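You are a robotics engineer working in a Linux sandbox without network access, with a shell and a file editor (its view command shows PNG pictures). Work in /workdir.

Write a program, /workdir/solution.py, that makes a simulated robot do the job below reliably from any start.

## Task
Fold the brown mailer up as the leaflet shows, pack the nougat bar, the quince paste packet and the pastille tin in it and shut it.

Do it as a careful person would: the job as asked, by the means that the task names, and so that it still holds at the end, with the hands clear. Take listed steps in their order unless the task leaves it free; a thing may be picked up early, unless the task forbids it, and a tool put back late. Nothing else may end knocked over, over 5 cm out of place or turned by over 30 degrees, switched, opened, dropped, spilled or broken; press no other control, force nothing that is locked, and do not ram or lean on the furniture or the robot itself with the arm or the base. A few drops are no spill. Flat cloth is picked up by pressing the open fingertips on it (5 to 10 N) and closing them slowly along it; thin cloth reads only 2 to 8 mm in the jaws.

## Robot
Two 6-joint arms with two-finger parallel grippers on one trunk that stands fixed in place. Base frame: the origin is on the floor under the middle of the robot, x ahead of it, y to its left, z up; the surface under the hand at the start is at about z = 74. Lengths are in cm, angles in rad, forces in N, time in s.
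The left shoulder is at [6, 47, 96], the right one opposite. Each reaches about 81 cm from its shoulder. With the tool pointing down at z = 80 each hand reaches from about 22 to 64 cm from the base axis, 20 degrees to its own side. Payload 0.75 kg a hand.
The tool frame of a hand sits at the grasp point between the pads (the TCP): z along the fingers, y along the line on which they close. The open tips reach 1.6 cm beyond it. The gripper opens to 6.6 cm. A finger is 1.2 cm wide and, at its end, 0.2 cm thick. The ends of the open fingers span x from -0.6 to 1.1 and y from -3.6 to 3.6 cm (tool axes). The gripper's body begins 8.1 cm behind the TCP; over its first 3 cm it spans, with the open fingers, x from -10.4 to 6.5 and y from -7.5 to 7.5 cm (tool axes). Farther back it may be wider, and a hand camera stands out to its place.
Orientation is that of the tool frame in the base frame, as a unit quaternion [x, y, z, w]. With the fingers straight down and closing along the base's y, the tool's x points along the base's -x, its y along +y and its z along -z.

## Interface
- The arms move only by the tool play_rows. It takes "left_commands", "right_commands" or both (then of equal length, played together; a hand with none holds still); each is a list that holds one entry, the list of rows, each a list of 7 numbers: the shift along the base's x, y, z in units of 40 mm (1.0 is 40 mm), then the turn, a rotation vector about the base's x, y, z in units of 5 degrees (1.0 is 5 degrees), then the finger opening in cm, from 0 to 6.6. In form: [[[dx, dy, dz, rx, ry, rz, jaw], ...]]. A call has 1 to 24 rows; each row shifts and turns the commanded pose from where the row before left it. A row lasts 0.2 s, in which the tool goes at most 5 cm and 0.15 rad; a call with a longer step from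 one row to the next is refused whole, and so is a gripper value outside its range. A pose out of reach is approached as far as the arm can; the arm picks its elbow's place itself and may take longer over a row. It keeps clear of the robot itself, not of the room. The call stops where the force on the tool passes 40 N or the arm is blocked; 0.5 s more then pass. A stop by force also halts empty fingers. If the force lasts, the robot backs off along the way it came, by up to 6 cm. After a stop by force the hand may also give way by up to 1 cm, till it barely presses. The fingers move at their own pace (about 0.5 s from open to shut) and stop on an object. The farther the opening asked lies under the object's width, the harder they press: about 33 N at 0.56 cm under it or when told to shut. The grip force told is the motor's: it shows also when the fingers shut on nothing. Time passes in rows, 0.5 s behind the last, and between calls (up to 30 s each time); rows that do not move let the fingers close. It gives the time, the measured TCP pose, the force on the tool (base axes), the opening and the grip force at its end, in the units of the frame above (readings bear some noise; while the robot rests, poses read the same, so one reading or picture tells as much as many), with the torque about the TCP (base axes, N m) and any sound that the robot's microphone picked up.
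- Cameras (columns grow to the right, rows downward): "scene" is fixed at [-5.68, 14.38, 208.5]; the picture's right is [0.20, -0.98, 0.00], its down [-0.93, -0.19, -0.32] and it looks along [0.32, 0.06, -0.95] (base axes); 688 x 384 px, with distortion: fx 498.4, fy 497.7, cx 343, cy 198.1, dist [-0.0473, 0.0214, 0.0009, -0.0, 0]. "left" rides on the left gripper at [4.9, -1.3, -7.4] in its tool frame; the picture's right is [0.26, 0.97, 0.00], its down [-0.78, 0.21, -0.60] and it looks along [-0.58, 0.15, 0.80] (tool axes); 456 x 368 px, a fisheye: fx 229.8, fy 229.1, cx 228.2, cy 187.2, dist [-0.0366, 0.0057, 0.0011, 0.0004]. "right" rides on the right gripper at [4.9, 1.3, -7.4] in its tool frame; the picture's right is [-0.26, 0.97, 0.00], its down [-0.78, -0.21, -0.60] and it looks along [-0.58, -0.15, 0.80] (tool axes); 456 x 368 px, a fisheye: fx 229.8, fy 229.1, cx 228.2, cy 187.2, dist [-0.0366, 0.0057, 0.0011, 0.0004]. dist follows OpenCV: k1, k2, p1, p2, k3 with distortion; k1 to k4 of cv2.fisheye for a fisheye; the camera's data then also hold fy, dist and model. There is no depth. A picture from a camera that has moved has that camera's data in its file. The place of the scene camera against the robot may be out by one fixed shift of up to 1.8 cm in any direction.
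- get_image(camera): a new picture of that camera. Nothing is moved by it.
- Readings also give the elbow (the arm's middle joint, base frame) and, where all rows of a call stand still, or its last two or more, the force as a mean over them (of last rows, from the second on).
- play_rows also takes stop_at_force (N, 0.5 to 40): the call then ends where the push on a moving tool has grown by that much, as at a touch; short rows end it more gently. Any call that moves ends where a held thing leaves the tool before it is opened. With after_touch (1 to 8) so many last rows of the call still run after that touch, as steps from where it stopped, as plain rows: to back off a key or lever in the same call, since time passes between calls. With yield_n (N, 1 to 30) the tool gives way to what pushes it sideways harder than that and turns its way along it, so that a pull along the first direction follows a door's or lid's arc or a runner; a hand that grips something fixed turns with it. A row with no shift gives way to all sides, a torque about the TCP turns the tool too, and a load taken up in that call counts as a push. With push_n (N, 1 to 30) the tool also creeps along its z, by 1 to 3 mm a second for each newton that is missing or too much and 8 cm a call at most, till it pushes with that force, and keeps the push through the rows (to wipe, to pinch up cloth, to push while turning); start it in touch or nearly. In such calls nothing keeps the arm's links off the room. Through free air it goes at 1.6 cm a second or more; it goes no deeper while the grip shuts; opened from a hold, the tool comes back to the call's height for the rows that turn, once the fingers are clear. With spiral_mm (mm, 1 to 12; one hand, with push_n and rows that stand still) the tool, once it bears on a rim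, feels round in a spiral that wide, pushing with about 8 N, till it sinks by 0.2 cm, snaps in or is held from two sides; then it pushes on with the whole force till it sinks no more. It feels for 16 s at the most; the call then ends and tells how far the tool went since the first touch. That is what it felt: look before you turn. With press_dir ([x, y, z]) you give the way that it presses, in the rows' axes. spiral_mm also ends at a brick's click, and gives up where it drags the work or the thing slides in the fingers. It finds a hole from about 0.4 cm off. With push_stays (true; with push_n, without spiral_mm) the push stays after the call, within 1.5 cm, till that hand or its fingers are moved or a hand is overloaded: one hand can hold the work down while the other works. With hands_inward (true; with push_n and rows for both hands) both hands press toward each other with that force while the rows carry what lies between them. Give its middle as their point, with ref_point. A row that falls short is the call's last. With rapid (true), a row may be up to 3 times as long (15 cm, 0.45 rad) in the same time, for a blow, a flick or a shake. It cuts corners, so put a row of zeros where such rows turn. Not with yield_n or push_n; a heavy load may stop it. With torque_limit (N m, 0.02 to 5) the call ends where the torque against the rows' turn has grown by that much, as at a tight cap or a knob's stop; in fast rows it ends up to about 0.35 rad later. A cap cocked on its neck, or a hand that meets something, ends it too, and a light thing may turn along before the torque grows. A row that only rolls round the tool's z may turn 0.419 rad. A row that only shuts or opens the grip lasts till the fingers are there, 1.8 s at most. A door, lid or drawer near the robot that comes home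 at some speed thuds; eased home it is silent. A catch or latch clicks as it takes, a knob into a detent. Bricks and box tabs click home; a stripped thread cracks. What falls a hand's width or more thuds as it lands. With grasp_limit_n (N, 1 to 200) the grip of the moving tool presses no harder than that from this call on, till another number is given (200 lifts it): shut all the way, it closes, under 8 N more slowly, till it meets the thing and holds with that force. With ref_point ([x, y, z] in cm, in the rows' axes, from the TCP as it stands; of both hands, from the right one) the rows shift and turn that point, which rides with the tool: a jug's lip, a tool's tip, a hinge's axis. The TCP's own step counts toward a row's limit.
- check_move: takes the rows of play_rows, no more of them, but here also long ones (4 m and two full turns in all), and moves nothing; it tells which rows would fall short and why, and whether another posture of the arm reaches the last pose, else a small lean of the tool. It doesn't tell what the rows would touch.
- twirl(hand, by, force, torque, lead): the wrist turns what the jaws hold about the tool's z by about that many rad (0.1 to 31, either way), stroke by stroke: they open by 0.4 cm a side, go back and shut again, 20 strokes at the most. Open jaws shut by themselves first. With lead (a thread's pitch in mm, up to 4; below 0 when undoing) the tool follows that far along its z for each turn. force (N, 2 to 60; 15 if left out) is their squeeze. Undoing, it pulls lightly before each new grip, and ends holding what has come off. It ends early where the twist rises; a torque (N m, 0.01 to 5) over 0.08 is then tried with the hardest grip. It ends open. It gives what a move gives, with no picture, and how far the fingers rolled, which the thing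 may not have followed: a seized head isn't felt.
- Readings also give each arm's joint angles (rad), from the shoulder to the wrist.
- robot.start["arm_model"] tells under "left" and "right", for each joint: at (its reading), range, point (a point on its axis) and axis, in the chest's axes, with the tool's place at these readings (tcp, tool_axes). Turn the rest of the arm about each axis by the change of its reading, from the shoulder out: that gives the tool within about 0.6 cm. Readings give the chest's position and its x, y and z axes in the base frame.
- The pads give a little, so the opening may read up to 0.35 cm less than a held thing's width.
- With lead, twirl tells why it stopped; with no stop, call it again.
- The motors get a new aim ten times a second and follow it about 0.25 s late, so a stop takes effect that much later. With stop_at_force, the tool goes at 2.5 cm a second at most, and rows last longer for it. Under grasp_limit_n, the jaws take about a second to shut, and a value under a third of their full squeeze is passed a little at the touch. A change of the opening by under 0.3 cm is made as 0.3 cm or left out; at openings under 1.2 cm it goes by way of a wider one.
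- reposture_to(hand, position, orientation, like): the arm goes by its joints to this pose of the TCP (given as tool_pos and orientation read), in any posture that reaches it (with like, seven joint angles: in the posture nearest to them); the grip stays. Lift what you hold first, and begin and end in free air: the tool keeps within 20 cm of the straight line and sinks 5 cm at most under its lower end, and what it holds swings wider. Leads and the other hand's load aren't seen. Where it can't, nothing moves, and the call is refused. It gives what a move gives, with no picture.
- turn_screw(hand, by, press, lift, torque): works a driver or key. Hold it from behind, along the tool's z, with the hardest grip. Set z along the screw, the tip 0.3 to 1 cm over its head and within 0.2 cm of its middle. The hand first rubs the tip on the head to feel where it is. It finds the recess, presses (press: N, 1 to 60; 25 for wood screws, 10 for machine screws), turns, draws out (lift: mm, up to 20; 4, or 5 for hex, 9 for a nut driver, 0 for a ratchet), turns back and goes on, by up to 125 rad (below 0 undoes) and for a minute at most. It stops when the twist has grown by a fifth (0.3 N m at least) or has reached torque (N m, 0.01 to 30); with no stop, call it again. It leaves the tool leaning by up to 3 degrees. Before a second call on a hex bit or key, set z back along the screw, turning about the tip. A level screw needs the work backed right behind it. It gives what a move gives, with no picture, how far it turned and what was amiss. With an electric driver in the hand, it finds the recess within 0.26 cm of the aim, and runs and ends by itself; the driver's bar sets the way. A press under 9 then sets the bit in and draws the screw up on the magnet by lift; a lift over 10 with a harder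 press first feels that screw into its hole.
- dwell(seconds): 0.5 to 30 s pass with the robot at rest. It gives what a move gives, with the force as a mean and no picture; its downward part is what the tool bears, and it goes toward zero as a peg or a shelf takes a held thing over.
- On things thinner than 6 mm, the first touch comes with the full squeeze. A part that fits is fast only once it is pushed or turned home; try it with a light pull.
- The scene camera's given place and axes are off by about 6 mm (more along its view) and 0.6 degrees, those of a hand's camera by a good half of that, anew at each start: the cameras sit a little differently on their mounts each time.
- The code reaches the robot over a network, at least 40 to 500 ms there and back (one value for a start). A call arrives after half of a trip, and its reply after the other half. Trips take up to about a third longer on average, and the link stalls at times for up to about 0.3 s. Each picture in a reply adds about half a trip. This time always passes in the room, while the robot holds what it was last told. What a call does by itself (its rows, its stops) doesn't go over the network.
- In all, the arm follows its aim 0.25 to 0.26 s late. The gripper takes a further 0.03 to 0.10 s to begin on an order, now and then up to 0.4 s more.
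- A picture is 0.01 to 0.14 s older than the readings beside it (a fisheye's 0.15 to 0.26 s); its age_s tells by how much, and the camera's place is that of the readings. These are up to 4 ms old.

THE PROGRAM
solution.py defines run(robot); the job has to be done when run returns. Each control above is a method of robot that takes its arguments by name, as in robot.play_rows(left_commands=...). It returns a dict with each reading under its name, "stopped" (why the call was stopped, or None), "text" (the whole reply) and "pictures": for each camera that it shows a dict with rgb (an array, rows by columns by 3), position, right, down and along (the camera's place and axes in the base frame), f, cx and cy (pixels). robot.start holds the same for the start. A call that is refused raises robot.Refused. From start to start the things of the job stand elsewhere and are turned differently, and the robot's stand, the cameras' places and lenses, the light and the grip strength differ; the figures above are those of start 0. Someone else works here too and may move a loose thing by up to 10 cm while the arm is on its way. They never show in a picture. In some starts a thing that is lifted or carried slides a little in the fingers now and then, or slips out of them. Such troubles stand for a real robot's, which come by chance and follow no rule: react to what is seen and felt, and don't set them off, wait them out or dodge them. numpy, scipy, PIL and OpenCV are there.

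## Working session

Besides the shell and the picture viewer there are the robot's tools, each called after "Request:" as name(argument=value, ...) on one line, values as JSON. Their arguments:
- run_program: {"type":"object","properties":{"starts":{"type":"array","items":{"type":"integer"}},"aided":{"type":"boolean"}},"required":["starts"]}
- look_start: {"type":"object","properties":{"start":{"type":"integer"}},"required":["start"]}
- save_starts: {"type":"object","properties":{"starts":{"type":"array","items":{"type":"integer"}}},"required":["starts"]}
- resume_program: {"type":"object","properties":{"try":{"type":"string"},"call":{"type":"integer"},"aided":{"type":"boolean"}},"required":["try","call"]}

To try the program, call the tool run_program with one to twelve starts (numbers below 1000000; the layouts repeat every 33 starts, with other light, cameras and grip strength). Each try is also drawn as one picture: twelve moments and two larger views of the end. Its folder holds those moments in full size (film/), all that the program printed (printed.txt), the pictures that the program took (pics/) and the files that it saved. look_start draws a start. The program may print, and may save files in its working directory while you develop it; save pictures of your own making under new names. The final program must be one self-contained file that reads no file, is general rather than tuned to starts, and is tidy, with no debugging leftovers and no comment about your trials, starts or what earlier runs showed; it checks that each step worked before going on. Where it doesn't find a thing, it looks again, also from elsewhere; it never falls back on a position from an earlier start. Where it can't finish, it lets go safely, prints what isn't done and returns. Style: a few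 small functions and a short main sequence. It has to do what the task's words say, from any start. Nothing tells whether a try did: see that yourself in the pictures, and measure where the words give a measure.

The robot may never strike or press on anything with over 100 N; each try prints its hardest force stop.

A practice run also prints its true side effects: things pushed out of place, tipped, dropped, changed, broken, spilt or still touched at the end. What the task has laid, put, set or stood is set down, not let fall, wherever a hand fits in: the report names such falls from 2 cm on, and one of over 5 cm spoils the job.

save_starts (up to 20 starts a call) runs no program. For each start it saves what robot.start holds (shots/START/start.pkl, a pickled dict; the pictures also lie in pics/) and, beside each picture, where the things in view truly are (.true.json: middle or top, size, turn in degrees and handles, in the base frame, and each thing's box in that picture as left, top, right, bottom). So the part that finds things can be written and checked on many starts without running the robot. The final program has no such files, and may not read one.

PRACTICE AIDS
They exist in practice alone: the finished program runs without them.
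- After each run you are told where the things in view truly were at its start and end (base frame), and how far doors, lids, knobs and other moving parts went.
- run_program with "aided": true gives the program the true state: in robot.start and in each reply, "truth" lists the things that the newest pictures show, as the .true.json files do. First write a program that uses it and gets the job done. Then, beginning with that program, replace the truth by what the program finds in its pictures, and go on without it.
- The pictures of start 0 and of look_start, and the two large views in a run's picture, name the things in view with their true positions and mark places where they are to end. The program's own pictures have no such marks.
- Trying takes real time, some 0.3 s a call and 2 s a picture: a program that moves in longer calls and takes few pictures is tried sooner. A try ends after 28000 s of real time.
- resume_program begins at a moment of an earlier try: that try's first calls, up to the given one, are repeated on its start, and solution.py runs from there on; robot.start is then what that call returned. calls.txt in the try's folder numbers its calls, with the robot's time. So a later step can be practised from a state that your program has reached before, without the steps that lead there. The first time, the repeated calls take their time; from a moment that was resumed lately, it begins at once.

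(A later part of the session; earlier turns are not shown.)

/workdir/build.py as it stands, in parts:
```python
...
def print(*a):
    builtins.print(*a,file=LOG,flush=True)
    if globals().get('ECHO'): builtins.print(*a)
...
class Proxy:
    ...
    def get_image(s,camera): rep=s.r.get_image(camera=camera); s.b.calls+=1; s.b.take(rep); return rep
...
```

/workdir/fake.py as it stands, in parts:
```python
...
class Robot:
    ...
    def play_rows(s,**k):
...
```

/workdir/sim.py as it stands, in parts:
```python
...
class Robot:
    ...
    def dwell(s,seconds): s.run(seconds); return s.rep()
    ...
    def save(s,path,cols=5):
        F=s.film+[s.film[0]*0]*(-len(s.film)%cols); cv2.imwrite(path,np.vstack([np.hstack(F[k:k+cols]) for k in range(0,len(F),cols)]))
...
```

```bash
cd /workdir && sed -n 860,1200p solution.py
```

```text
    """A good's middle and turn; if no camera shows it, the hands look from above the table."""
    for spot in (None, (36, 28), (44, 14), (28, 20), (30, 46)):
        if spot:
            b.hover(*spot)
        if found := glimpse(b, name):
            return found[:2]
    raise Failed(f'the {name} is not to be seen')


def choose_grip(b, *places):
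    """A hand, and its axes at each place (middle, turn), for holding a good across its width as upright as can be."""
    for tilt in (0, 12, -12, 25, -25, 40, -40):
        for hand in sorted(HANDS, key=lambda h: SIDE[h] * places[0][0][1]):
            options = [[R for R in (turn(Z, yaw + flip) @ tool((1, 0), tilt, X) for flip in (0, 180))
                        if all(b.arm[hand].fits(np.r_[middle[:2], z], R) for z in (max(middle[2], TABLE + 0.4), TABLE + 15))]
                       for middle, yaw in places]
            if all(options):
                return hand, *(min(Rs, key=lambda R: np.abs((middle + BULK @ R.T)[:, 0] - 38).max())
                               for Rs, (middle, _) in zip(options, places))
    return None


def pick_up(b, name, middle, turned, goal, yaw):
    """Close in on a good and grip it; gives the hand, and its axes for the goal."""
    for leeway in (1, 1, 1.5, 2.5):
        middle = np.r_[middle[:2], TABLE + 0.45]
        if not (grip := choose_grip(b, (middle, turned), (goal, yaw))):
            break
        hand, R, S = grip
        b.make_way(hand)
        b.travel({hand: [(middle + 14.5 * Z, R, 6.6), (middle + 8 * Z,)]})
        seen = find_good(b.view(hand), b.x, name)
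        if seen and seen[2] < leeway and apart(seen[0], middle) < 3 and abs(off := (seen[1] - turned + 90) % 180 - 90) < 12:
            middle[:2] = seen[0][:2]
            b.move({hand: [(middle + 4 * Z, turn(Z, off) @ R), (middle,)]}, step=1.5, rest=1, stop_at_force=25)
            b.grip(hand, 0, grasp_limit_n=7, rest=4)
            b.move({hand: [(middle + 2 * Z,), (middle + 9.5 * Z,), (np.minimum(middle + 9.5 * Z, (48, 99, 99)),)]}, free=True)
            return hand, S
        b.move({hand: [(middle + 14.5 * Z,)]}, free=True)
        middle, turned = seen[:2] if seen else seek(b, name)
    raise Failed(f'the {name} could not be taken where it lies')


def lay_down(b, name, hand, goal):
    """Lower a good to a goal, let go and rise; tells whether the fingers still had it."""
    arm = b.arm[hand]
    if held := arm.opening > 1:
        b.move({hand: [(goal + 3.05 * Z,), (goal + 0.55 * Z,)]}, step=1.5, rest=1, may_stop=True)
    b.grip(hand, GOODS[name][1] + 0.9, grasp_limit_n=200, rest=1)
    b.move({hand: [(np.r_[arm.aim[0][:2], TABLE + 15],)]}, free=True)
    return held


def check_load(b, name, hand):
    """Look at the tray and at the hold before crossing the wall; gives the way from the fingertips to the good's middle.

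    If either is amiss the good is laid on the table, drawn along so that it comes to lie flat even if it hangs."""
    x, support = locate([b.view(camera) for camera in ('scene', *HANDS)], b.x, {}, (0,))
    tip, R = b.arm[hand].pose()
    along, ground = unit(R[:, 0] * (1, 1, 0)), np.r_[tip[:2], TABLE]
    off = ends_off(b.view(hand), b.x, name, tip, along)
    if np.abs(off).max() > 2.1:
        lay_down(b, name, hand, ground + (-4 if off.sum() > 0 else 4) * along)
        raise Failed(f'the {name} has slid in the fingers')
    if support > 160 and apart(x['pose'], b.x['pose']) > 2.5:
        lay_down(b, name, hand, ground)
        raise Failed('the tray has been moved')
    return off[1] * along


def set_down(b, name, goal, wary, hand, R):
    """Bring a good to a goal, low and, once the tray stands, from the side; tells whether the fingers kept it."""
    arm = b.arm[hand]
    if arm.opening > 1:
        b.travel({hand: [(np.r_[goal[:2], TABLE + 10] - 21 * SIDE[hand] * Y * bool(b.latched), R, 0)]})
    if arm.opening > 1 and wary:
        goal = goal - check_load(b, name, hand)
    if arm.opening > 1:
        b.move({hand: [(np.r_[goal[:2], TABLE + 10],)]}, rest=1, free=True)
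    return lay_down(b, name, hand, goal)


def leaning(b, hand, tip):
    """The waypoint that puts the shut fingertips on a point, leaning as the reach asks."""
    out = (tip - b.arm[hand].points[0])[:2]
    return tip, tool(out, *ramp(np.linalg.norm(out), (28, -20), (44, 0), (56, 20), (70, 39)), -X), 0


def draw_along(b, tracks, force):
    """Press the fingertips down at the start of their tracks and draw them along; gives where they got to."""
    paths = {h: [leaning(b, h, tip) for tip in track] for h, track in tracks.items()}
    b.travel({h: [(p[0][0] + 8 * Z, p[0][1], 0), (p[0][0] + 2 * Z,)] for h, p in paths.items()})
    b.move({h: [(p[0][0] + 0.6 * Z,), p[0], (*p[0], -force * Z), *((*w, 3.5 * unit(p[-1][0] - p[0][0]) - force * Z) for w in p)]
            for h, p in paths.items()}, step=1.5, rest=1, may_stop=True)
    tips = {h: b.arm[h].pose()[0] for h in paths}
    b.move({h: [(p, None, None, 0 * Z), (p + 2 * Z,), (p + 10 * Z, None, 6.6)] for h, p in tips.items()}, free=True, may_stop=True)
    return tips


def nudge(b, middle, deeper):
    """Slide a good that is too far or too near for a grip, with a light touch on its top."""
    hand = min(HANDS, key=lambda h: apart(middle, b.arm[h].points[0]))
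    way = (b.arm[hand].points[0] - middle) * (1, 1, 0)
    way, height = (way - 56.5 * unit(way), 0.35) if np.linalg.norm(way) > 58 else (9 * X, 0.1)
    top = np.r_[middle[:2], TABLE + THICK + height - deeper]
    b.make_way(hand)
    draw_along(b, {hand: np.linspace(top, top + way, 18)}, 4)


def carry(b, name, goal, yaw, attempt):
    """One try at taking a good to a goal, by way of the middle if no one hand reaches both; tells whether it got there."""
    middle, turned = seek(b, name)
    if apart(middle, goal) < (5 if b.latched else 2.5):
        return True
    stops = [goal] + [np.array([41, 0, TABLE + CARD])] * (not b.latched)
    stop = next((p for p in stops if choose_grip(b, (middle, turned), (p, yaw))), None)
    try:
        if stop is None:
            nudge(b, middle, 0.2 * min(attempt, 4))
        elif not set_down(b, name, stop, b.latched and attempt < 4, *pick_up(b, name, middle, turned, stop, yaw)):
            print(f'the {name} is not in the fingers')
        elif stop is goal:
            return not ((seen := glimpse(b, name)) and seen[2] < 1 and apart(seen[0], goal) > 9)
    except Failed as why:
        print(why)
        b.back_off()
    return False


def clear_room(b):
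    """Move the goods that lie where the blank is to go to free places, the nearest one first."""
    places = {name: seek(b, name)[0] for name in GOODS}
    for name in sorted(GOODS, key=lambda n: places[n][0]):
        if abs(places[name][1]) < 29:
            others = [p for n, p in places.items() if n != name]
            spot = min(b.site.parking, key=lambda s: apart(s, places[name]) + 100 * sum(apart(s, p) < 9 for p in others))
            places[name] = np.array([*spot, TABLE])
            if not any(carry(b, name, places[name], 0, attempt) for attempt in range(9)):
                raise Failed(f'could not move the {name} aside')


SPOTS = ('outer', 14, 0), ('outer', 11, 0), ('back ear', 12, 9), ('wing', 11, 18.5), ('inner', 19, 0), ('front ear', 12, -9)


def drag(b, goal):
    """Slide the blank toward a pose, with a fingertip on a flat panel on each side of it."""
    def track(hand, panel, u, v):
        tips = [p[:3] + turn(Z, p[3]) @ (SIDE[hand] * u, v, 0.4) for p in poses]
        flat = fold(b.x)[f'{hand} {panel}'][0][2, 2] > 0.99
        if flat and all(p[1] - p[0] < b.site.edge and b.arm[hand].fits(*leaning(b, hand, p)[:2]) for p in tips[::5]):
            return tips

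    for share in (1.08, 0.75, 0.5, 0.25):
        poses = np.linspace(b.x['pose'], b.x['pose'] + share * (goal - b.x['pose']), 6)
        tracks = {h: next(filter(None, (track(h, *spot) for spot in SPOTS)), None) for h in HANDS}
        if all(tracks.values()):
            break
    else:
        raise Failed('the blank is out of reach')
    b.away(*filter(b.holds, HANDS))
    tips = draw_along(b, tracks, 6)
    b.x['pose'] = poses[np.argmin([sum(apart(tracks[h][k], tips[h]) for h in HANDS) for k in range(6)])]
    b.look(*HANDS)


def slide(b, goal):
    """Slide the box to a pose by a finished side wall."""
    hand = b.latched[0]
    steady(b, hand)
    b.go(hand, (None, None, None, 0 * Z))
    b.x['pose'] = goal
    b.go(hand, ((9, -0.5, 3), ASTRIDE), step=1.5, rest=1)
    b.let_go(hand)
    b.survey()


def shift(b, goal):
    """Bring the mailer to a pose."""
    for _ in range(2 if b.latched else 6):
        if np.all(np.abs(b.x['pose'] - goal) < (0.8, 1.2, 1, 2.5)):
            return
        (slide if b.latched else drag)(b, goal)
    if np.any(np.abs(b.x['pose'] - goal) > (2, 3, 1, 6)):
        raise Failed('the mailer does not slide into place')


def lay_out(b, _):
    """Make room, and bring the blank to where both hands reach it."""
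    clear_room(b)
    b.survey()
    shift(b, b.site.flap)
    b.calibrate()


def roll_free(b, hand, panel, out, R):
    """A fingertip that has pressed hard may be caught in the crease: roll it back till it lifts without the card."""
    arm, other = b.arm[hand], OTHER[hand]
    b.hold(other, 4, 1, tool((-1, 0), 38), 16)
    level, y = b.at(other)[2], arm.pose()[1][:, 1] @ b.axes(hand)
    tip = b.at(hand) - y * np.sign(y @ out) * arm.opening / 2 - 0.3 * Z
    for a in (20, 12, 0):
        p, S, _ = finger(tip, turn(np.cross(out, Z), a) @ R, arm.opening, -out)
        b.go(hand, (p, S), angle=0.06, may_stop=True)
        b.go(hand, (p + 4 * Z,), may_stop=True)
        b.x[panel] = min(b.x[panel], a)
        if b.at(other)[2] < level + 0.3:
            return
        b.go(hand, (p,), may_stop=True)
    raise Failed('the card clings to the finger')


def lift_edge(b, hand, panel, edge, out, lean, top, squeeze, press, slide=0.5):
    """Crease a flat panel: one fingertip presses at the crease, the other nips the free edge, and the hand rolls up.

    The jaws stay wide only with the panel between them; it then keeps about 0.4 of the roll."""
    arm, out = b.arm[hand], np.array([*out, 0.0])
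    edge, axis = np.array([*edge, 0.55 * np.sin(np.radians(lean))]), np.cross(out, Z)
    along = axis * np.sign(axis @ (-1, 1, 0))
    R = tool(along[:2], lean, -along)

    def outer(d, z, a):
        return finger(edge + d * out + z * Z, turn(axis, a) @ R, 6.6, out)

    def rolled(a):
        eased = np.interp(a, (6, top), (1, min(1, 20 / press)))
        return *finger(edge - 6.6 * out + CARD * Z, turn(axis, a) @ R, 6.3, -out)[:2], 4, eased * push

    b.away(OTHER[hand])
    b.fly(hand, outer(1, 6, -5), outer(0.7, 1.5, -5))
    b.look(hand)
    b.go(hand, outer(0.7, 0.8, -6), outer(0.7, 0, -6), (None, None, None, -2 * Z), outer(-slide, 0, -5),
         step=0.5, grasp_limit_n=squeeze)
    edge += out * min(0, (b.at(hand) - outer(0, 0, -5)[0]) @ out)
    b.go(hand, (*outer(-0.3, 0, -3), -9 * Z), (None, None, 6.2), angle=0.03, rest=2)
    push = -np.clip(9 + press - arm.force[2], 4, 24) * Z
    b.go(hand, (None, None, None, push), *map(rolled, (0, 1.5, 3, 6, top)), angle=0.05, may_stop=True)
    b.x[panel] = 0.41 * np.degrees(np.arcsin(abs(arm.pose()[1][2, 1]))) * (arm.opening > 4.8)
    if b.x[panel]:
        b.go(hand, (None, None, None, 0.5 * push), may_stop=True)
        b.grip(hand, 6.6, grasp_limit_n=200)
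    p = b.at(hand)
    b.go(hand, (None, None, None, 0 * Z), (p + 0.2 * out + 0.5 * Z,), may_stop=True)
    if press > 22:
        roll_free(b, hand, panel, out, R)
        p = b.at(hand)
    b.go(hand, (p + 0.5 * out + 2 * Z,), (p + 2 * out + 6 * Z, None, 6.6), free=True, grasp_limit_n=200)
    b.away(hand)
    b.away(OTHER[hand])


def crease_flap(b, hand):
    shift(b, b.site.flap if hand == 'left' else FAR)
    lift_edge(b, hand, hand + ' inner', (22.92, 0), (1, 0), 8, 44, *((5, 20), (6, 21), (4, 18))[b.again % 3])


def crease_wing(b, hand):
    shift(b, b.site.wing)
    lift_edge(b, hand, hand + ' wing', (13.9, 18.3), (1, 0), 36, 36, *((4, 18), (6, 21), (5, 18))[b.again % 3])


def crease_front(b, hand):
    shift(b, FAR)
    lift_edge(b, hand, 'front', (6, -12.1), (0, -1), 30, 42, *((12, 26), (14, 26), (12, 23), (16, 28))[b.again % 4], 0.8)


def fold_front(b, hand):
    """Get a finger under the front wall and fold it far over, so that it springs back to upright."""
    def behind(a):
        r, low, tilt, jaw = ramp(a, (8, 6.1, 0.3, 8, 6.6), (20, 6.1, 1.2, 8, 6.6), (45, 6.2, 1.3, 8, 6.6), (70, 5.6, 0.3, 10, 5),
                                 (110, 5, 0, 15, 3), (150, 5.3, 0, 15, 2.2))
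        p = polar(r, a) + polar(CARD / 2, a - 90) - (0, low)
        return finger((3.5, -5.65 - p[0], p[1] + CARD / 2), turn(Y, 27) @ tool((0, 1), tilt, X), jaw, -Y)

    if b.x['front'] < 30:
        achieve(b, 'crease the front wall', crease_front, hand, {'front': 10}, tries=8)
    shift(b, FAR)
    b.hold(OTHER[hand], -0.3, 2.6, tool((-1, 0), 38), 20)
    start = 8 if b.x['front'] < 45 else b.x['front'] - 20
    p, R, jaw = behind(start)
    b.fly(hand, (p + (0, -1.1, 7), R, jaw), (p + (0, -1.1, 1.5),))
    b.go(hand, (p - 1.1 * Y,), *map(behind, np.linspace(start, 95, 8)), step=1.2)
    b.go(hand, *map(behind, np.linspace(95, 153, 6)), (None, None, None, (0, 2.5, -5)), step=1, rest=3, may_stop=True)
    b.wait(14)
    b.go(hand, (None, None, None, 0 * Z), *map(behind, (130, 105, 80)), step=2)
    b.away(*HANDS)


GRIP = np.array([10.2, 16.3, CARD / 2]), turn(Z, 10) @ tool((-1, 0), 90)    # on the wing


def carried(back, lid, wing):
    return riding('right wing', *GRIP, {'back': back, 'lid': lid, 'right wing': wing})


def take_wing(b, hand):
    """Pinch a wing, which stands a little off the table or, with the back wall partly up, in the air."""
    p, R = carried(0, 0, 40)

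    def under(u, z):
        return finger((u, p[1] + (u - p[0]) * R[1, 2] / R[0, 2], z), R, 6.6, X)

    if b.x['back'] < 12:
        b.fly(hand, under(15.4, 4), under(14.9, 1.6))
        b.go(hand, under(14.6, 0.5), under(13.2, 0.5), under(p[0] + 0.6, 0.9), step=0.9)
        b.go(hand, (p, R, 0), step=0.7, rest=2)
    else:
        p, R = carried(b.x['back'], b.x['lid'], max(25, b.x[hand + ' wing']))
        b.fly(hand, (p - 7 * R[:, 2], R, 6))
        b.go(hand, (p,), step=1.5)
        b.grip(hand, 0, rest=2)
    b.check_pinch(hand, 'wing')


def fold_back(b, hand):
    """Carry the lid forward by its wing, which folds the back wall far over."""
    if b.again and b.x['back'] < 12:
        achieve(b, 'crease a wing', crease_wing, hand, {hand + ' wing': 9}, tries=6)
    shift(b, b.site.back)
    b.hold(OTHER[hand], -3, -2.2, tool((-0.6, 1), 15, Y), 22)
    b.look(hand)
    take_wing(b, hand)
    knots = (0, 0, 40), (50, 0, 28), (68, 0, 20), (88, -8, -15), (107, -36, 3), (136, -82, 10)
    b.go(hand, *[carried(a, *ramp(a, *knots)) for a in np.linspace(max(0, b.x['back']), 136, 15)],
         (None, None, None, (0, -2, -6)), step=1.5, rest=3, may_stop=True)
    b.wait(12)
    b.go(hand, (*carried(120, -72, 10), None, 0 * Z), carried(104, -58, 10), carried(88, -42, 10), step=2)
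    b.let_go(hand, 4.5)
    b.away(*HANDS)


ASTRIDE = tool((0, 1), 22)                  # one finger on each side of a side wall


def steady(b, hand):
    """Keep the box on the table with this hand: by its side wall once that is finished, else by the bottom."""
    if b.holds(hand):
        return
    if hand in b.latched:
        b.fly(hand, ((9, -3.5, 10.5), ASTRIDE, 4), ((9, -2.3, 7.5),))
        b.go(hand, ((9, -0.5, 3),), step=1.5)
        b.grip(hand, 0, rest=1)
```

```bash
cd /workdir && sed -n 1200,1520p solution.py
```

```text
        b.grip(hand, 0, rest=1)
        b.check_pinch(hand, 'side wall')
        b.go(hand, (None, None, None, -17 * Z), rest=1, may_stop=True)
    else:
        b.hold(hand, 2.2, -2.2, tool((-1, 0), 28, X), 22)
    b.look(OTHER[hand])


def fold_ears(b, hand):
    """Sweep the ears of one side inward with the shut fingers; w is 1 at the back and -1 at the front."""
    def behind(a):
        r, z = ramp(a, (30, 3.6, 1.6), (80, 3.6, 2.2), (160, 3.1, 1.3))
        p = polar(r, a) + polar(0.7 if a < 60 else 0.35, a - 90)
        return (9 + p[0], w * (5.65 - p[1]), z), tool((-1, 0.2 + 0.2 * w), 45, (0, -1, 0.3 + 0.3 * w)), 0

    shift(b, FAR)
    steady(b, OTHER[hand])
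    for w, wall in ((1, 'back'), (-1, 'front')):
        ear = b.x[f'{hand} {wall} ear']
        if ear <= 66:
            v = w * (8 + 4 / np.tan(np.radians(b.x[wall] - 4)) - 0.09 * min(0, ear))
            b.fly(hand, ((18, v, 8), *behind(0)[1:]), ((16.5, v, 2),))
            b.go(hand, ((12.6, v, 1.6),), *map(behind, np.linspace(0, 170, 15)), step=1.5, rest=1, may_stop=True)
            b.go(hand, behind(145), behind(120), behind(90), ((14, w * 2.5, 2.5),), ((19, w * 2.5, 6),), free=True)


def on_flap(outer, bend, along):
    """A place (u, z) on the outside of the inner wall, `along` from its crease."""
    return ((9.33, CARD / 2) + polar(6.51, outer) + polar(0.66, outer + bend / 2) + polar(along, outer + bend)
            + polar(CARD / 2, outer + bend - 90))


def round_wall(r, a):
    """The waypoint that puts the shut fingertips at this distance and angle from the outer wall's crease."""
    u, z = polar(r, a)
    return (9.5 + u, 0, z + CARD / 2), tool((-1, 0), 48), 0


def raise_wall(b, hand):
    """Get under the flap's edge and swing it up; then push the outer wall itself upright, and let it spring back."""
    steady(b, OTHER[hand])
    chord = np.linalg.norm(on_flap(0, b.x[hand + ' top'] + b.x[hand + ' inner'], 6.42) - (9.5, 0))
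    arc = [round_wall(chord - d, a) for d, a in ((0.6, 2.5), (1.2, 10), (1.6, 22), (2, 36), (2.3, 50), (2.4, 65), (2.4, 80))]
    b.fly(hand, round_wall(18, 40))
    b.fly(hand, round_wall(17, 15), round_wall(16, 7))
    b.go(hand, round_wall(14.5, 2.3), *arc, step=1)
    b.go(hand, round_wall(11, 60), round_wall(11.5, 30), round_wall(9, 11), round_wall(7, 12))
    b.go(hand, *[round_wall(5.5, a) for a in (17, 30, 45, 60, 75, 88, 97)], step=1.1, may_stop=True)
    b.go(hand, round_wall(5.6, 80), round_wall(5.6, 55), round_wall(12, 35), free=True)


def hold_front(b, hand):
    """Pinch the front wall from above, stand it upright and press the box on the table with it."""
    def grip(off, a):
        R = turn(X, 90) @ tool((-1, 0), 12, X)
        return riding('front', (2, -9.4, CARD / 2) - off * R[:, 2], R, {'front': a})

    a = (b.x['front'] + 90) / 2
    b.fly(hand, (*grip(10, a), 4.5), grip(5, a))
    b.go(hand, grip(0, a), step=1.5)
    b.grip(hand, 0, rest=2)
    b.check_pinch(hand, 'front wall')
    b.go(hand, (*grip(0, 93), None, -14 * Z), rest=1)


def hold_back(b, hand):
    """Pinch the back wall from the side, across its flat ear, and stand it upright."""
    def grip(off, a):
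        R = turn(X, -90) @ tool((-1, 0), 54, X)
        return riding('back', (7.6, 8.5, CARD / 2) - off * R[:, 2] * (1.2, 0.7, 0), R, {'back': a})

    a = b.x['back']
    p, R = grip(8, a)
    b.fly(hand, (p + (2, 0, 4), R, 5), (p,))
    b.go(hand, grip(0, a), step=1.5)
    b.grip(hand, 0, rest=2)
    b.check_pinch(hand, 'back wall')
    b.go(hand, (None, None, None, -5 * Z), (*grip(0, (a + 90) / 2), None, -9 * Z), grip(0, 88.5), angle=0.07, rest=2)


def square_up(b, hand):
    """Have this hand hold the back wall upright; the other keeps the box in place meanwhile."""
    b.away(*HANDS)
    b.survey()
    hold_front(b, OTHER[hand])
    b.look(hand, now={'front': 90})
    hold_back(b, hand)
    b.let_go(OTHER[hand])
    b.away(OTHER[hand])
    b.look(OTHER[hand], now={'front': 88, 'back': 89})


def tips(P, Q):
    """The waypoint that puts the inner fingertip at P and the outer at Q, both given as (u, z)."""
    d = np.subtract(Q, P)
    tilt = np.degrees(np.arctan2(-d[1], d[0]))
    v, lean = ramp(tilt, (5, -0.5, 22), (28, 0, 0))
    return (P[0] + d[0] / 2, v, P[1] + d[1] / 2), turn(Y, tilt) @ tool((0, 1), lean), np.hypot(*d)


def roll(b, hand, height):
    """Carry the flap up, over and down with one finger while the other backs the outer wall; work the tabs to their slots."""
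    path = [*(round_wall(5.7, a) for a in (55, 70, 86)), tips((10, 7.6), (10.6, 5.8))]
    for bend, along, z in ((45, 3, 5.8), (70, 3, 5.2), (95, 3, 4.7), (120, 3.5, 4), (148, 4.6, 2.9)):
        path.append(tips(on_flap(88, bend, along), polar(z, 88) + (9.5, CARD / 2)))
    b.fly(hand, round_wall(18, 40))
    b.fly(hand, round_wall(18, 22), round_wall(15, 9))
    b.go(hand, round_wall(9, 11), round_wall(7, 12), round_wall(5.6, 20), round_wall(5.6, 35), step=1.5)
    b.go(hand, *path, step=0.7, may_stop=True)
    b.wait(0.5)
    b.go(hand, ((9, -0.5, height), turn(Y, -3) @ ASTRIDE, 1.2), step=0.4, angle=0.03, may_stop=True)
    b.grip(hand, 0, grasp_limit_n=8, rest=1)
    b.go(hand, ((9, -0.5, min(height, 2.4)), None, None, -13 * Z), step=0.4, may_stop=True)
    b.go(hand, ((9.5, -0.5, 2.2), turn(Y, -15) @ ASTRIDE), angle=0.04, rest=4, grasp_limit_n=200, may_stop=True)
    b.let_go(hand, 3.2)


def press_wall(b, hand, u, v, force):
    """Lay the shut fingers across the top of a side wall, with their tips at u and v, and press."""
    b.fly(hand, ((u + 1, v, 11), tool((-1, 0), 48), 0), ((u, v, 8.2),))
    b.go(hand, ((u, v, 6.3), None, None, -force * Z), step=0.7, rest=2, may_stop=True)


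def latch(b, hand):
    """Roll a side wall over its ears, and press till the tabs are heard to click."""
    (steady if b.latched else square_up)(b, OTHER[hand])
    for height in (3.1, 3.1, 2, 3.1):
        roll(b, hand, height)
        press_wall(b, hand, 7.2, 0, 14)
        b.go(hand, (None, None, None, 0 * Z), ((9, 0, 11),), free=True)
        if 'click' in b.heard:
            return
    b.back_off()


def draw_near(b, hand):
    """Slide the finished tray to where the hands reach round its lid."""
    if b.holds(hand):
        slide(b, NEAR)
    shift(b, NEAR)


def stow(b, name, layer):
    """Stack a good in the middle of the tray, where the fingers have room, and see that the tray has stayed there."""
    for attempt in range(9):
        if apart(b.x['pose'], NEAR) > 4:
            achieve(b, 'draw the tray near', draw_near, 'right')
        goal = b.x['pose'][:3] + b.axes('right') @ (0, 0.2, CARD + layer * THICK)
        arrived = carry(b, name, goal, b.x['pose'][3], attempt)
        b.survey()
        if arrived and apart(goal, b.x['pose']) < 2.5:
            return
    raise Failed(f'could not pack the {name}')


WING = np.array([8.25, 20.1, CARD / 2]), X, frame(turn(Z, 20) @ -X, -Z)     # of each of the lid's flaps: a point of
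TUCK = np.array([3, 23.1, CARD / 2]), Y, frame(turn(Z, -45) @ -Y, Z)        # its crease, the way out, the tool's axes
UPRIGHT = -11                               # the lid's angle while its flaps are folded


def on_lid(flap, out, front, back, lid=UPRIGHT):
    """The waypoint that puts the fingertips this far out from a flap's crease and before the lid."""
    crease, way, R = flap
    return *riding('lid', crease + out * way + (front + back) / 2 * Z, R, {'back': 90, 'lid': lid}), front - back


def hold_lid(b, hand):
    """Pinch the lid across its wing, and stand it up."""
    lid = max(b.x['lid'], -44)
    b.fly(hand, on_lid(WING, 9, 3.3, -3.3, lid))
    b.go(hand, on_lid(WING, -2, 3.3, -3.3, lid), step=2)
    b.grip(hand, 0, rest=1)
    b.check_pinch(hand, 'lid')
    b.go(hand, (None, None, None, -3 * Z), *(on_lid(WING, -2, 0, 0, a) for a in np.linspace(lid, UPRIGHT, 4)),
         (None, None, None, -12 * Z), step=1.5, rest=1, may_stop=True)


def bend_flap(b, hand, flap, radius, top):
    """Swing a flap forward with one finger, while the other stays behind the lid."""
    def behind(a):
        return on_lid(flap, *(polar(radius, a) + polar(CARD / 2, a - 90)), -0.6)

    b.fly(hand, on_lid(flap, 10, -2, -2))
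    b.go(hand, on_lid(flap, radius, -2, -2), *map(behind, np.linspace(0, top, 10)), step=1.3, may_stop=True)


def fold_wing(b, hand):
    """Fold a wing flat on the lid and keep the two pinched."""
    bend_flap(b, hand, WING, 3.6, 150)
    b.grip(hand, 0, rest=2)
    b.check_pinch(hand, 'folded wing', 0.33)


def fold_flaps(b, hand):
    """Crease both wings and the tuck, and then the lid itself, so that it stands forward."""
    other = OTHER[hand]
    shift(b, NEAR)
    hold_lid(b, hand)
    fold_wing(b, other)
    b.go(other, (None, None, None, -12 * Z), may_stop=True)
    b.let_go(hand, 5)
    b.go(hand, on_lid(WING, 10, 2.5, -2.5), free=True)
    fold_wing(b, hand)
    b.wait(12)
    b.let_go(hand, 6)
    bend_flap(b, hand, TUCK, 4.4, 110)
    b.go(hand, on_lid(TUCK, 3, 3, -0.6), on_lid(TUCK, 8, 3, -0.6), free=True)
    b.away(hand)
    b.go(other, (None, None, None, -3 * Z), *(on_lid(WING, -2, 0, 0, a) for a in np.linspace(UPRIGHT, 52, 6)), may_stop=True)
    b.wait(5)
    b.go(other, on_lid(WING, -2, 0, 0, 35), on_lid(WING, -2, 0, 0, 18))
    b.let_go(other, 6)


def wedge(lid, tuck, off=0):
    """The waypoint that puts one fingertip on the lid and the other on its tuck."""
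    place = fold({**FLAT, 'back': 89, 'lid': lid, 'tuck': tuck})
    P, Q = (place[n][0] @ (3, v, 0) + place[n][1] for n, v in (('lid', 20.1), ('tuck', 26.4)))
    R = turn(Q - P, *ramp(lid, (5, -55), (55, -10))) @ frame(np.cross(X, Q - P), Q - P)
    return (P + Q) / 2 - off * R[:, 2], R, np.linalg.norm(Q - P)


def pressing_lid(lid, pitch):
    """The waypoint that puts the rear one of the open fingers on the lid."""
    point, _ = riding('lid', (3, 20.1, 0), np.eye(3), {'back': 90, 'lid': lid})
    return finger(point, turn(X, pitch) @ tool((-1, 0), 10, X), 6, Y)


def tuck_in(b, hand):
    """Lower the lid with its tuck bent far enough to pass inside the front wall, and press it home."""
    lid, tuck, bent = b.x['lid'], b.x['tuck'], 122 + 5 * b.again
    press_wall(b, OTHER[hand], 7.7, -2.5, 15)
    if b.at(OTHER[hand])[2] < 5.8:
        raise Failed('the finger missed the side wall')
    b.look(hand)
    b.fly(hand, wedge(lid, tuck, 6))
    b.go(hand, wedge(lid, tuck, 1), *(wedge(a, tuck) for a in np.linspace(lid, max(lid, 44), 7)),
         *(wedge(max(lid, 45), a) for a in np.linspace(tuck, bent, 4)), step=1.2, may_stop=True)
    b.go(hand, wedge(57, bent), wedge(66, bent), step=1, may_stop=True)
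    b.go(OTHER[hand], (None, None, None, 0 * Z), ((13, -2.5, 10),), free=True)
    b.go(hand, pressing_lid(68, 25), pressing_lid(80, 18), pressing_lid(91, 10), (None, None, None, -7 * Z), step=1, may_stop=True)
    b.wait(12)
    b.away(*HANDS)


def prepare(b):
    views = b.calibrate()
    b.site = SITES[leaflet_side(views, b.x)]
    achieve(b, 'lay the blank out', lay_out, 'right', tries=4)


def crease_edges(b):
    """Raise the edges that a finger has to get under later."""
    achieve(b, 'crease the left flap', crease_flap, 'left', {'left inner': 11}, tries=6)
    achieve(b, 'crease a wing', crease_wing, b.site.lead, {b.site.lead + ' wing': 9}, tries=6)
    achieve(b, 'crease the right flap', crease_flap, 'right', {'right inner': 11}, tries=6)


def front_wall(b):
    achieve(b, 'fold the front wall', fold_front, 'right', {'front': 77},
            {'front': 87, 'left front ear': -14, 'right front ear': -14}, 4)


def back_wall(b):
    achieve(b, 'fold the back wall', fold_back, b.site.lead, {'back': 60},
            {'front': 81, 'back': 72, 'lid': -44, b.site.lead + ' wing': 5}, 4)


def side_wall(b, hand):
    ears = {f'{hand} {wall} ear': 87 for wall in ('front', 'back')}
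    seated = {**ears, 'front': 89, 'back': 89, hand + ' outer': 90, hand + ' top': 93, hand + ' inner': 86}
    achieve(b, f'fold the {hand} ears', fold_ears, hand, dict.fromkeys(ears, 66), ears, 6)
    achieve(b, f'raise the {hand} wall', raise_wall, hand, {hand + ' outer': 35}, {hand + ' outer': 50, hand + ' inner': 25}, 4)
    b.heard = ''
    achieve(b, f'latch the {hand} wall', latch, hand, {hand + ' outer': 80}, seated, 4)
    b.x.update(seated)
    b.latched.append(hand)
    if len(b.latched) == 1:
        b.let_go(OTHER[hand])
        b.survey()


def pack(b):
    achieve(b, 'draw the tray near', draw_near, 'right')
    for layer, name in enumerate(('nougat bar', 'quince paste packet', 'pastille tin')):
        stow(b, name, layer)


def lid_flaps(b):
    achieve(b, 'fold the flaps of the lid', fold_flaps, 'left', {'tuck': 35, 'left wing': 75, 'right wing': 75},
            {'lid': 12, 'tuck': 55, 'left wing': 103, 'right wing': 103})


def shut(b):
    achieve(b, 'shut the lid', tuck_in, 'left', {'lid': 82}, {'lid': 90, 'tuck': 88}, 5)


STAGES = {
    'laying the blank out': prepare,
    'creasing its edges': crease_edges,
    'the front wall': front_wall,
    'the back wall': back_wall,
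    'the right wall': lambda b: side_wall(b, 'right'),
    'the left wall': lambda b: side_wall(b, 'left'),
    'packing': pack,
    'the flaps of the lid': lid_flaps,
    'shutting the lid': shut}


def run(robot):
    b = Hands(robot)
    for k, stage in enumerate(STAGES.values()):
        try:
            stage(b)
        except (Failed, robot.Refused) as why:
            b.back_off()
            with suppress(Failed):
                b.away(*HANDS)
            print(f'{why}. Not done: {", ".join(list(STAGES)[k:])}.')
            return
    print('The mailer is folded, packed and shut.')
```

```bash
cd /workdir && sed -n 1,175p runs/059_start340/calls.txt | cut -c1-220
```

```text
1 2.5 s play_rows
2 2.6 s get_image
3 2.9 s get_image
4 7.2 s play_rows
5 7.4 s get_image
6 7.6 s get_image
7 13.2 s play_rows
8 13.3 s get_image
9 13.6 s get_image
10 13.8 s get_image
11 15.3 s get_image
12 15.6 s get_image
13 15.9 s get_image
14 16.2 s get_image
15 16.5 s get_image
16 16.9 s get_image
17 17.2 s get_image
18 17.5 s get_image
19 17.8 s get_image
20 18.1 s get_image
21 18.4 s get_image
22 18.8 s get_image
23 30.7 s play_rows
24 35.7 s play_rows
25 40.8 s play_rows
26 42.6 s play_rows
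27 42.7 s get_image
28 43.0 s get_image
29 43.4 s get_image
30 47.0 s play_rows
31 52.5 s play_rows
32 52.6 s get_image
33 57.3 s play_rows
34 60.1 s play_rows
35 61.8 s play_rows
36 64.4 s play_rows
37 65.5 s play_rows
38 67.7 s play_rows
39 69.3 s play_rows
40 71.3 s play_rows
41 71.5 s get_image
42 71.8 s get_image
43 72.2 s get_image
44 77.2 s play_rows
45 81.9 s play_rows
46 82.0 s get_image
47 86.0 s play_rows
48 89.7 s play_rows
49 91.3 s play_rows
50 96.8 s play_rows
51 97.7 s play_rows
52 98.7 s play_rows
53 101.0 s play_rows
54 102.9 s play_rows
55 104.8 s play_rows
56 104.9 s get_image
57 105.2 s get_image
58 105.5 s get_image
59 105.8 s get_image
60 106.2 s get_image
61 106.5 s get_image
62 113.3 s play_rows
63 118.7 s play_rows
64 123.8 s play_rows
65 125.6 s play_rows
66 125.8 s get_image
67 126.1 s get_image
68 126.4 s get_image
69 127.9 s play_rows
70 133.3 s play_rows
71 133.5 s get_image
72 133.8 s get_image
73 134.1 s get_image
74 135.4 s play_rows
75 137.7 s play_rows
76 137.8 s get_image
77 140.0 s play_rows
78 140.8 s play_rows
79 141.8 s play_rows
80 143.3 s play_rows
81 143.4 s get_image
82 143.7 s get_image
83 144.1 s get_image
84 145.4 s play_rows
85 147.1 s play_rows
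86 147.2 s get_image
87 149.1 s play_rows
88 150.0 s play_rows
89 151.0 s play_rows
90 152.4 s play_rows
91 152.6 s get_image
92 152.9 s get_image
93 153.3 s get_image
94 154.5 s play_rows
95 155.4 s play_rows
96 155.5 s get_image
97 155.8 s get_image
98 156.1 s get_image
99 157.4 s play_rows
100 159.1 s play_rows
101 159.2 s get_image
102 161.8 s play_rows
103 162.6 s play_rows
104 163.7 s play_rows
105 165.1 s play_rows
106 165.2 s get_image
107 165.6 s get_image
108 165.9 s get_image
109 167.2 s play_rows
110 168.6 s play_rows
111 168.8 s get_image
112 170.3 s play_rows
113 171.2 s play_rows
114 172.2 s play_rows
115 173.7 s play_rows
116 173.8 s get_image
117 174.2 s get_image
118 174.5 s get_image
119 175.8 s play_rows
120 177.5 s play_rows
121 177.6 s get_image
122 179.5 s play_rows
123 180.4 s play_rows
124 181.4 s play_rows
125 182.9 s play_rows
126 183.0 s get_image
127 183.3 s get_image
128 183.7 s get_image
129 184.9 s play_rows
130 186.6 s play_rows
131 186.7 s get_image
132 191.4 s play_rows
133 195.2 s play_rows
134 197.3 s play_rows
135 202.8 s play_rows
136 208.2 s play_rows
137 209.3 s play_rows
138 210.3 s play_rows
139 212.6 s play_rows
140 214.5 s play_rows
141 216.4 s play_rows
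142 216.5 s get_image
143 216.8 s get_image
144 217.2 s get_image
145 223.0 s play_rows
146 224.7 s play_rows
147 224.8 s get_image
148 225.0 s get_image
149 225.2 s get_image
150 228.8 s play_rows
151 231.4 s play_rows
152 233.5 s play_rows
153 233.6 s get_image
154 233.9 s get_image
155 234.1 s get_image
156 236.0 s play_rows
157 236.2 s get_image
158 236.4 s get_image
159 240.8 s play_rows
160 240.9 s get_image
161 241.1 s get_image
162 246.7 s play_rows
163 246.8 s get_image
164 247.1 s get_image
165 247.3 s get_image
166 249.9 s play_rows
167 253.8 s play_rows
168 254.0 s get_image
169 254.2 s get_image
170 254.4 s get_image
171 258.5 s play_rows
172 258.7 s get_image
173 258.9 s get_image
174 261.5 s play_rows
175 263.2 s play_rows
```

```bash
cd /workdir && ls runs/059_start340/pics | grep png | head -100 | tr '\n' ' '; ls *.py *.sh | tr '\n' ' '
```

```text
000_left.png 000_right.png 000_scene.png 002_left.png 003_right.png 006_left.png 007_right.png 010_left.png 011_right.png 012_scene.png 013_scene.png 014_left.png 015_right.png 016_scene.png 017_left.png 018_right.png 019_scene.png 020_left.png 021_right.png 022_scene.png 023_left.png 024_right.png 031_scene.png 032_left.png 033_right.png 037_left.png 049_scene.png 050_left.png 051_right.png 055_right.png 069_scene.png 070_left.png 071_right.png 072_scene.png 073_left.png 074_right.png 081_scene.png 082_left.png 083_right.png 087_scene.png 088_left.png 089_right.png 092_right.png 098_scene.png 099_left.png 100_right.png 103_right.png 109_scene.png 110_left.png 111_right.png 114_scene.png 115_left.png 116_right.png 119_right.png 125_scene.png 126_left.png 127_right.png 130_right.png 135_scene.png 136_left.png 137_right.png 140_right.png 145_scene.png 146_left.png 147_right.png 150_right.png 163_scene.png 164_left.png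 165_right.png 168_scene.png 169_left.png 170_right.png 174_scene.png 175_left.png 176_right.png 178_left.png 179_right.png 181_left.png 182_right.png 185_left.png 186_right.png 187_scene.png 190_scene.png 191_left.png 192_right.png 194_scene.png 195_left.png 206_scene.png 207_left.png 208_right.png 212_scene.png 213_left.png 214_right.png 218_scene.png 219_left.png 230_scene.png 231_left.png 232_right.png 236_scene.png 237_left.png build.py cam.py chk.py comp.py dev.py es.py ev.py exp.py exp2.py exp_.py exp_main.py fake.py fin.py fing.py fing2.py fing3.py fitfric.py fitk.py hands.py held.py held2.py jt.py kin.py l.sh lg.sh lib0.py lk.py loc.py look1.py mk.py mkx.py mont.py motion.py pnp.py prim.py re263.py re296.py rp.py rq.py sim.py solution.py steps.py sv.py top.py tr.py vision.py vt.py vt2.py x263.py 
```

```bash
cd /workdir && python - <<'E'
from PIL import Image, ImageDraw
d='runs/059_start340/pics/'
names=['069_scene','081_scene','087_scene','098_scene','135_scene','163_scene']
W=Image.new('RGB',(688*2,384*3+368))
for i,n in enumerate(names):
    im=Image.open(d+n+'.png').convert('RGB'); ImageDraw.Draw(im).text((5,5),n,fill=(255,0,0))
    W.paste(im,(688*(i%2),384*(i//2)))
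for i,n in enumerate(['092_right','119_right','150_right']):
    im=Image.open(d+n+'.png').convert('RGB'); ImageDraw.Draw(im).text((5,5),n,fill=(255,0,0))
    W.paste(im,(456*i,384*3))
W.save('v340.png')
E
cat l.sh; cat fin.py; cat mk.py; head -c 1500 runs/059_start340/pics/092_right.json
```

```text
#!/bin/bash
python loc.py "$@" | cut -c1-150 | grep -v "^drag\|look\|^down\|^in " | awk '/!!/{k=$4" "$5" "$6" "$7" "$8; if(s[k]++)next}1' | head -${N:-45}
"""python fin.py: write the tidy solution.py"""
HEAD='''"""Fold the brown mailer, pack the three goods in it and shut it.

The mailer is a model of hinged panels that is fitted to the pictures after each step; a step that fell short is repeated.
Lengths are in cm and the creases' angles in degrees. In the mailer's frame u points to its right, v to its lid and z up.
"""
'''
TITLES={'motion.py':None,'vision.py':'Seeing the mailer and the goods','hands.py':"Moving in the mailer's frame",'steps.py':'The steps of the job'}
out=[]
for f,title in TITLES.items():
    body=''.join(l for l in open(f) if '#dev' not in l).strip('\n')
    out.append(HEAD+body if title is None else f'# ---- {title} ----\n\n'+body)
open('solution.py','w').write('\n\n\n'.join(out)+'\n')
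"""python mk.py [RUN STEP] [to=STEP] [NAME=val]: write solution.py (dev build), to be resumed from that run's mark"""
import sys,pickle,base64,zlib
a=[x for x in sys.argv[1:] if '=' not in x]; kw=dict(x.split('=') for x in sys.argv[1:] if '=' in x)
name=kw.pop('as',a[1] if a else None)
src='\n\n'.join(open(p).read() for p in open('parts').read().split())+f"\nLAST={kw.pop('to',None)!r}\n"+''.join(f'{k}={v}\n' for k,v in kw.items())
if a:
    m=pickle.load(open(f'runs/{a[0]}/marks.pkl','rb'))[a[1]]; print('resume at call',m['job']['calls'],'t',m['job']['t'])
    src+=f"RESUME={name!r},pickle.loads(zlib.decompress(base64.b64decode({base64.b64encode(zlib.compress(pickle.dumps(m)))!r})))\n"
open('solution.py','w').write(src)
{"position": [56.55, -15.74, 88.48], "right": [-0.715, -0.698, 0.0396], "down": [-0.5377, 0.5852, 0.6071], "along": [-0.4469, 0.4128, -0.7937], "f": 229.8, "cx": 228.2, "cy": 187.2, "fy": 229.1, "dist": [-0.0366, 0.0057, 0.0011, 0.0004], "model": "fisheye", "age_s": 0.168}
```

View /workdir/v340.png

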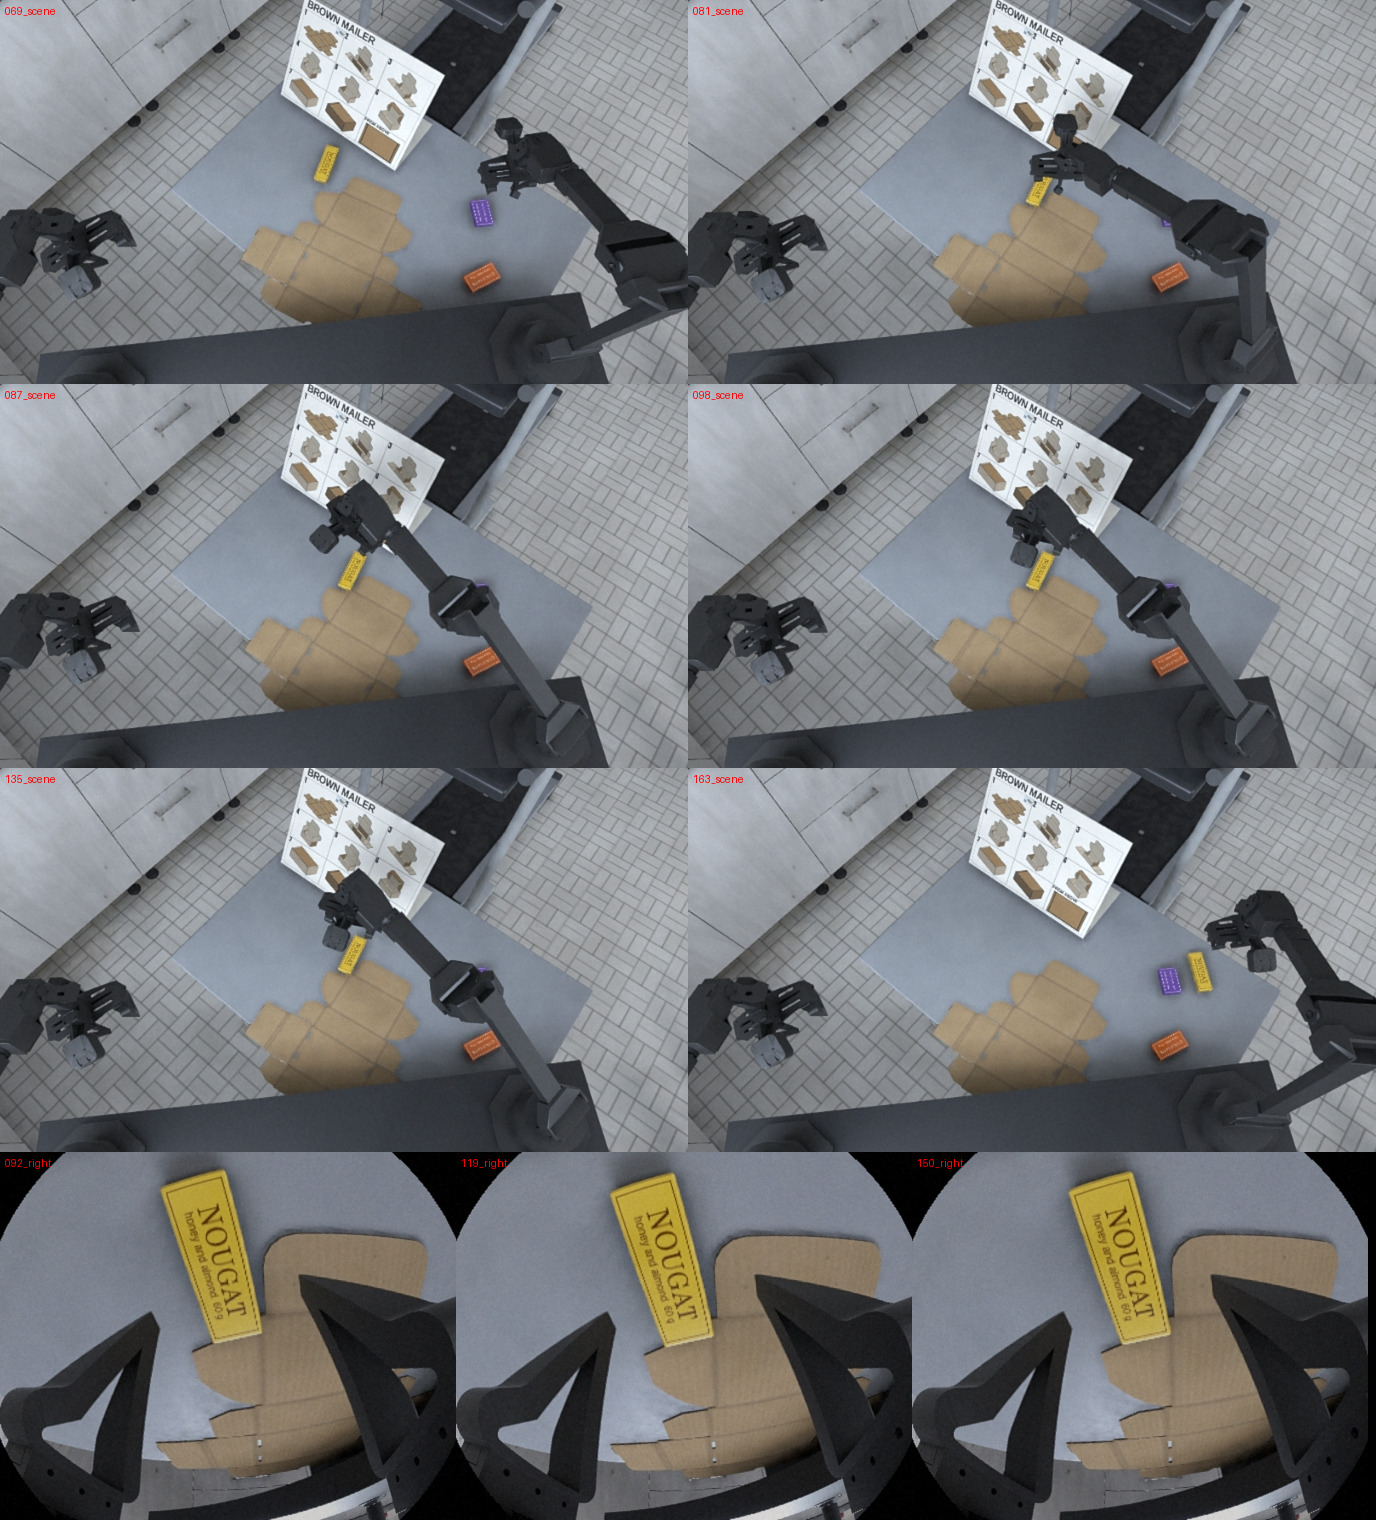

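```bash
cd /workdir && cat > solution.py <<'E'
def run(robot):
    print(robot.start['text'])
    for c in ('scene', 'right'):
        robot.get_image(camera=c)
    print(robot.dwell(seconds=0.5)['text'])
    for k in range(3):
        print(robot.play_rows(right_commands=[[[0, 0, 0.3, 0, 0, 0, 6.6]] * 2])['text'])
E
```

```text
(no output)
```

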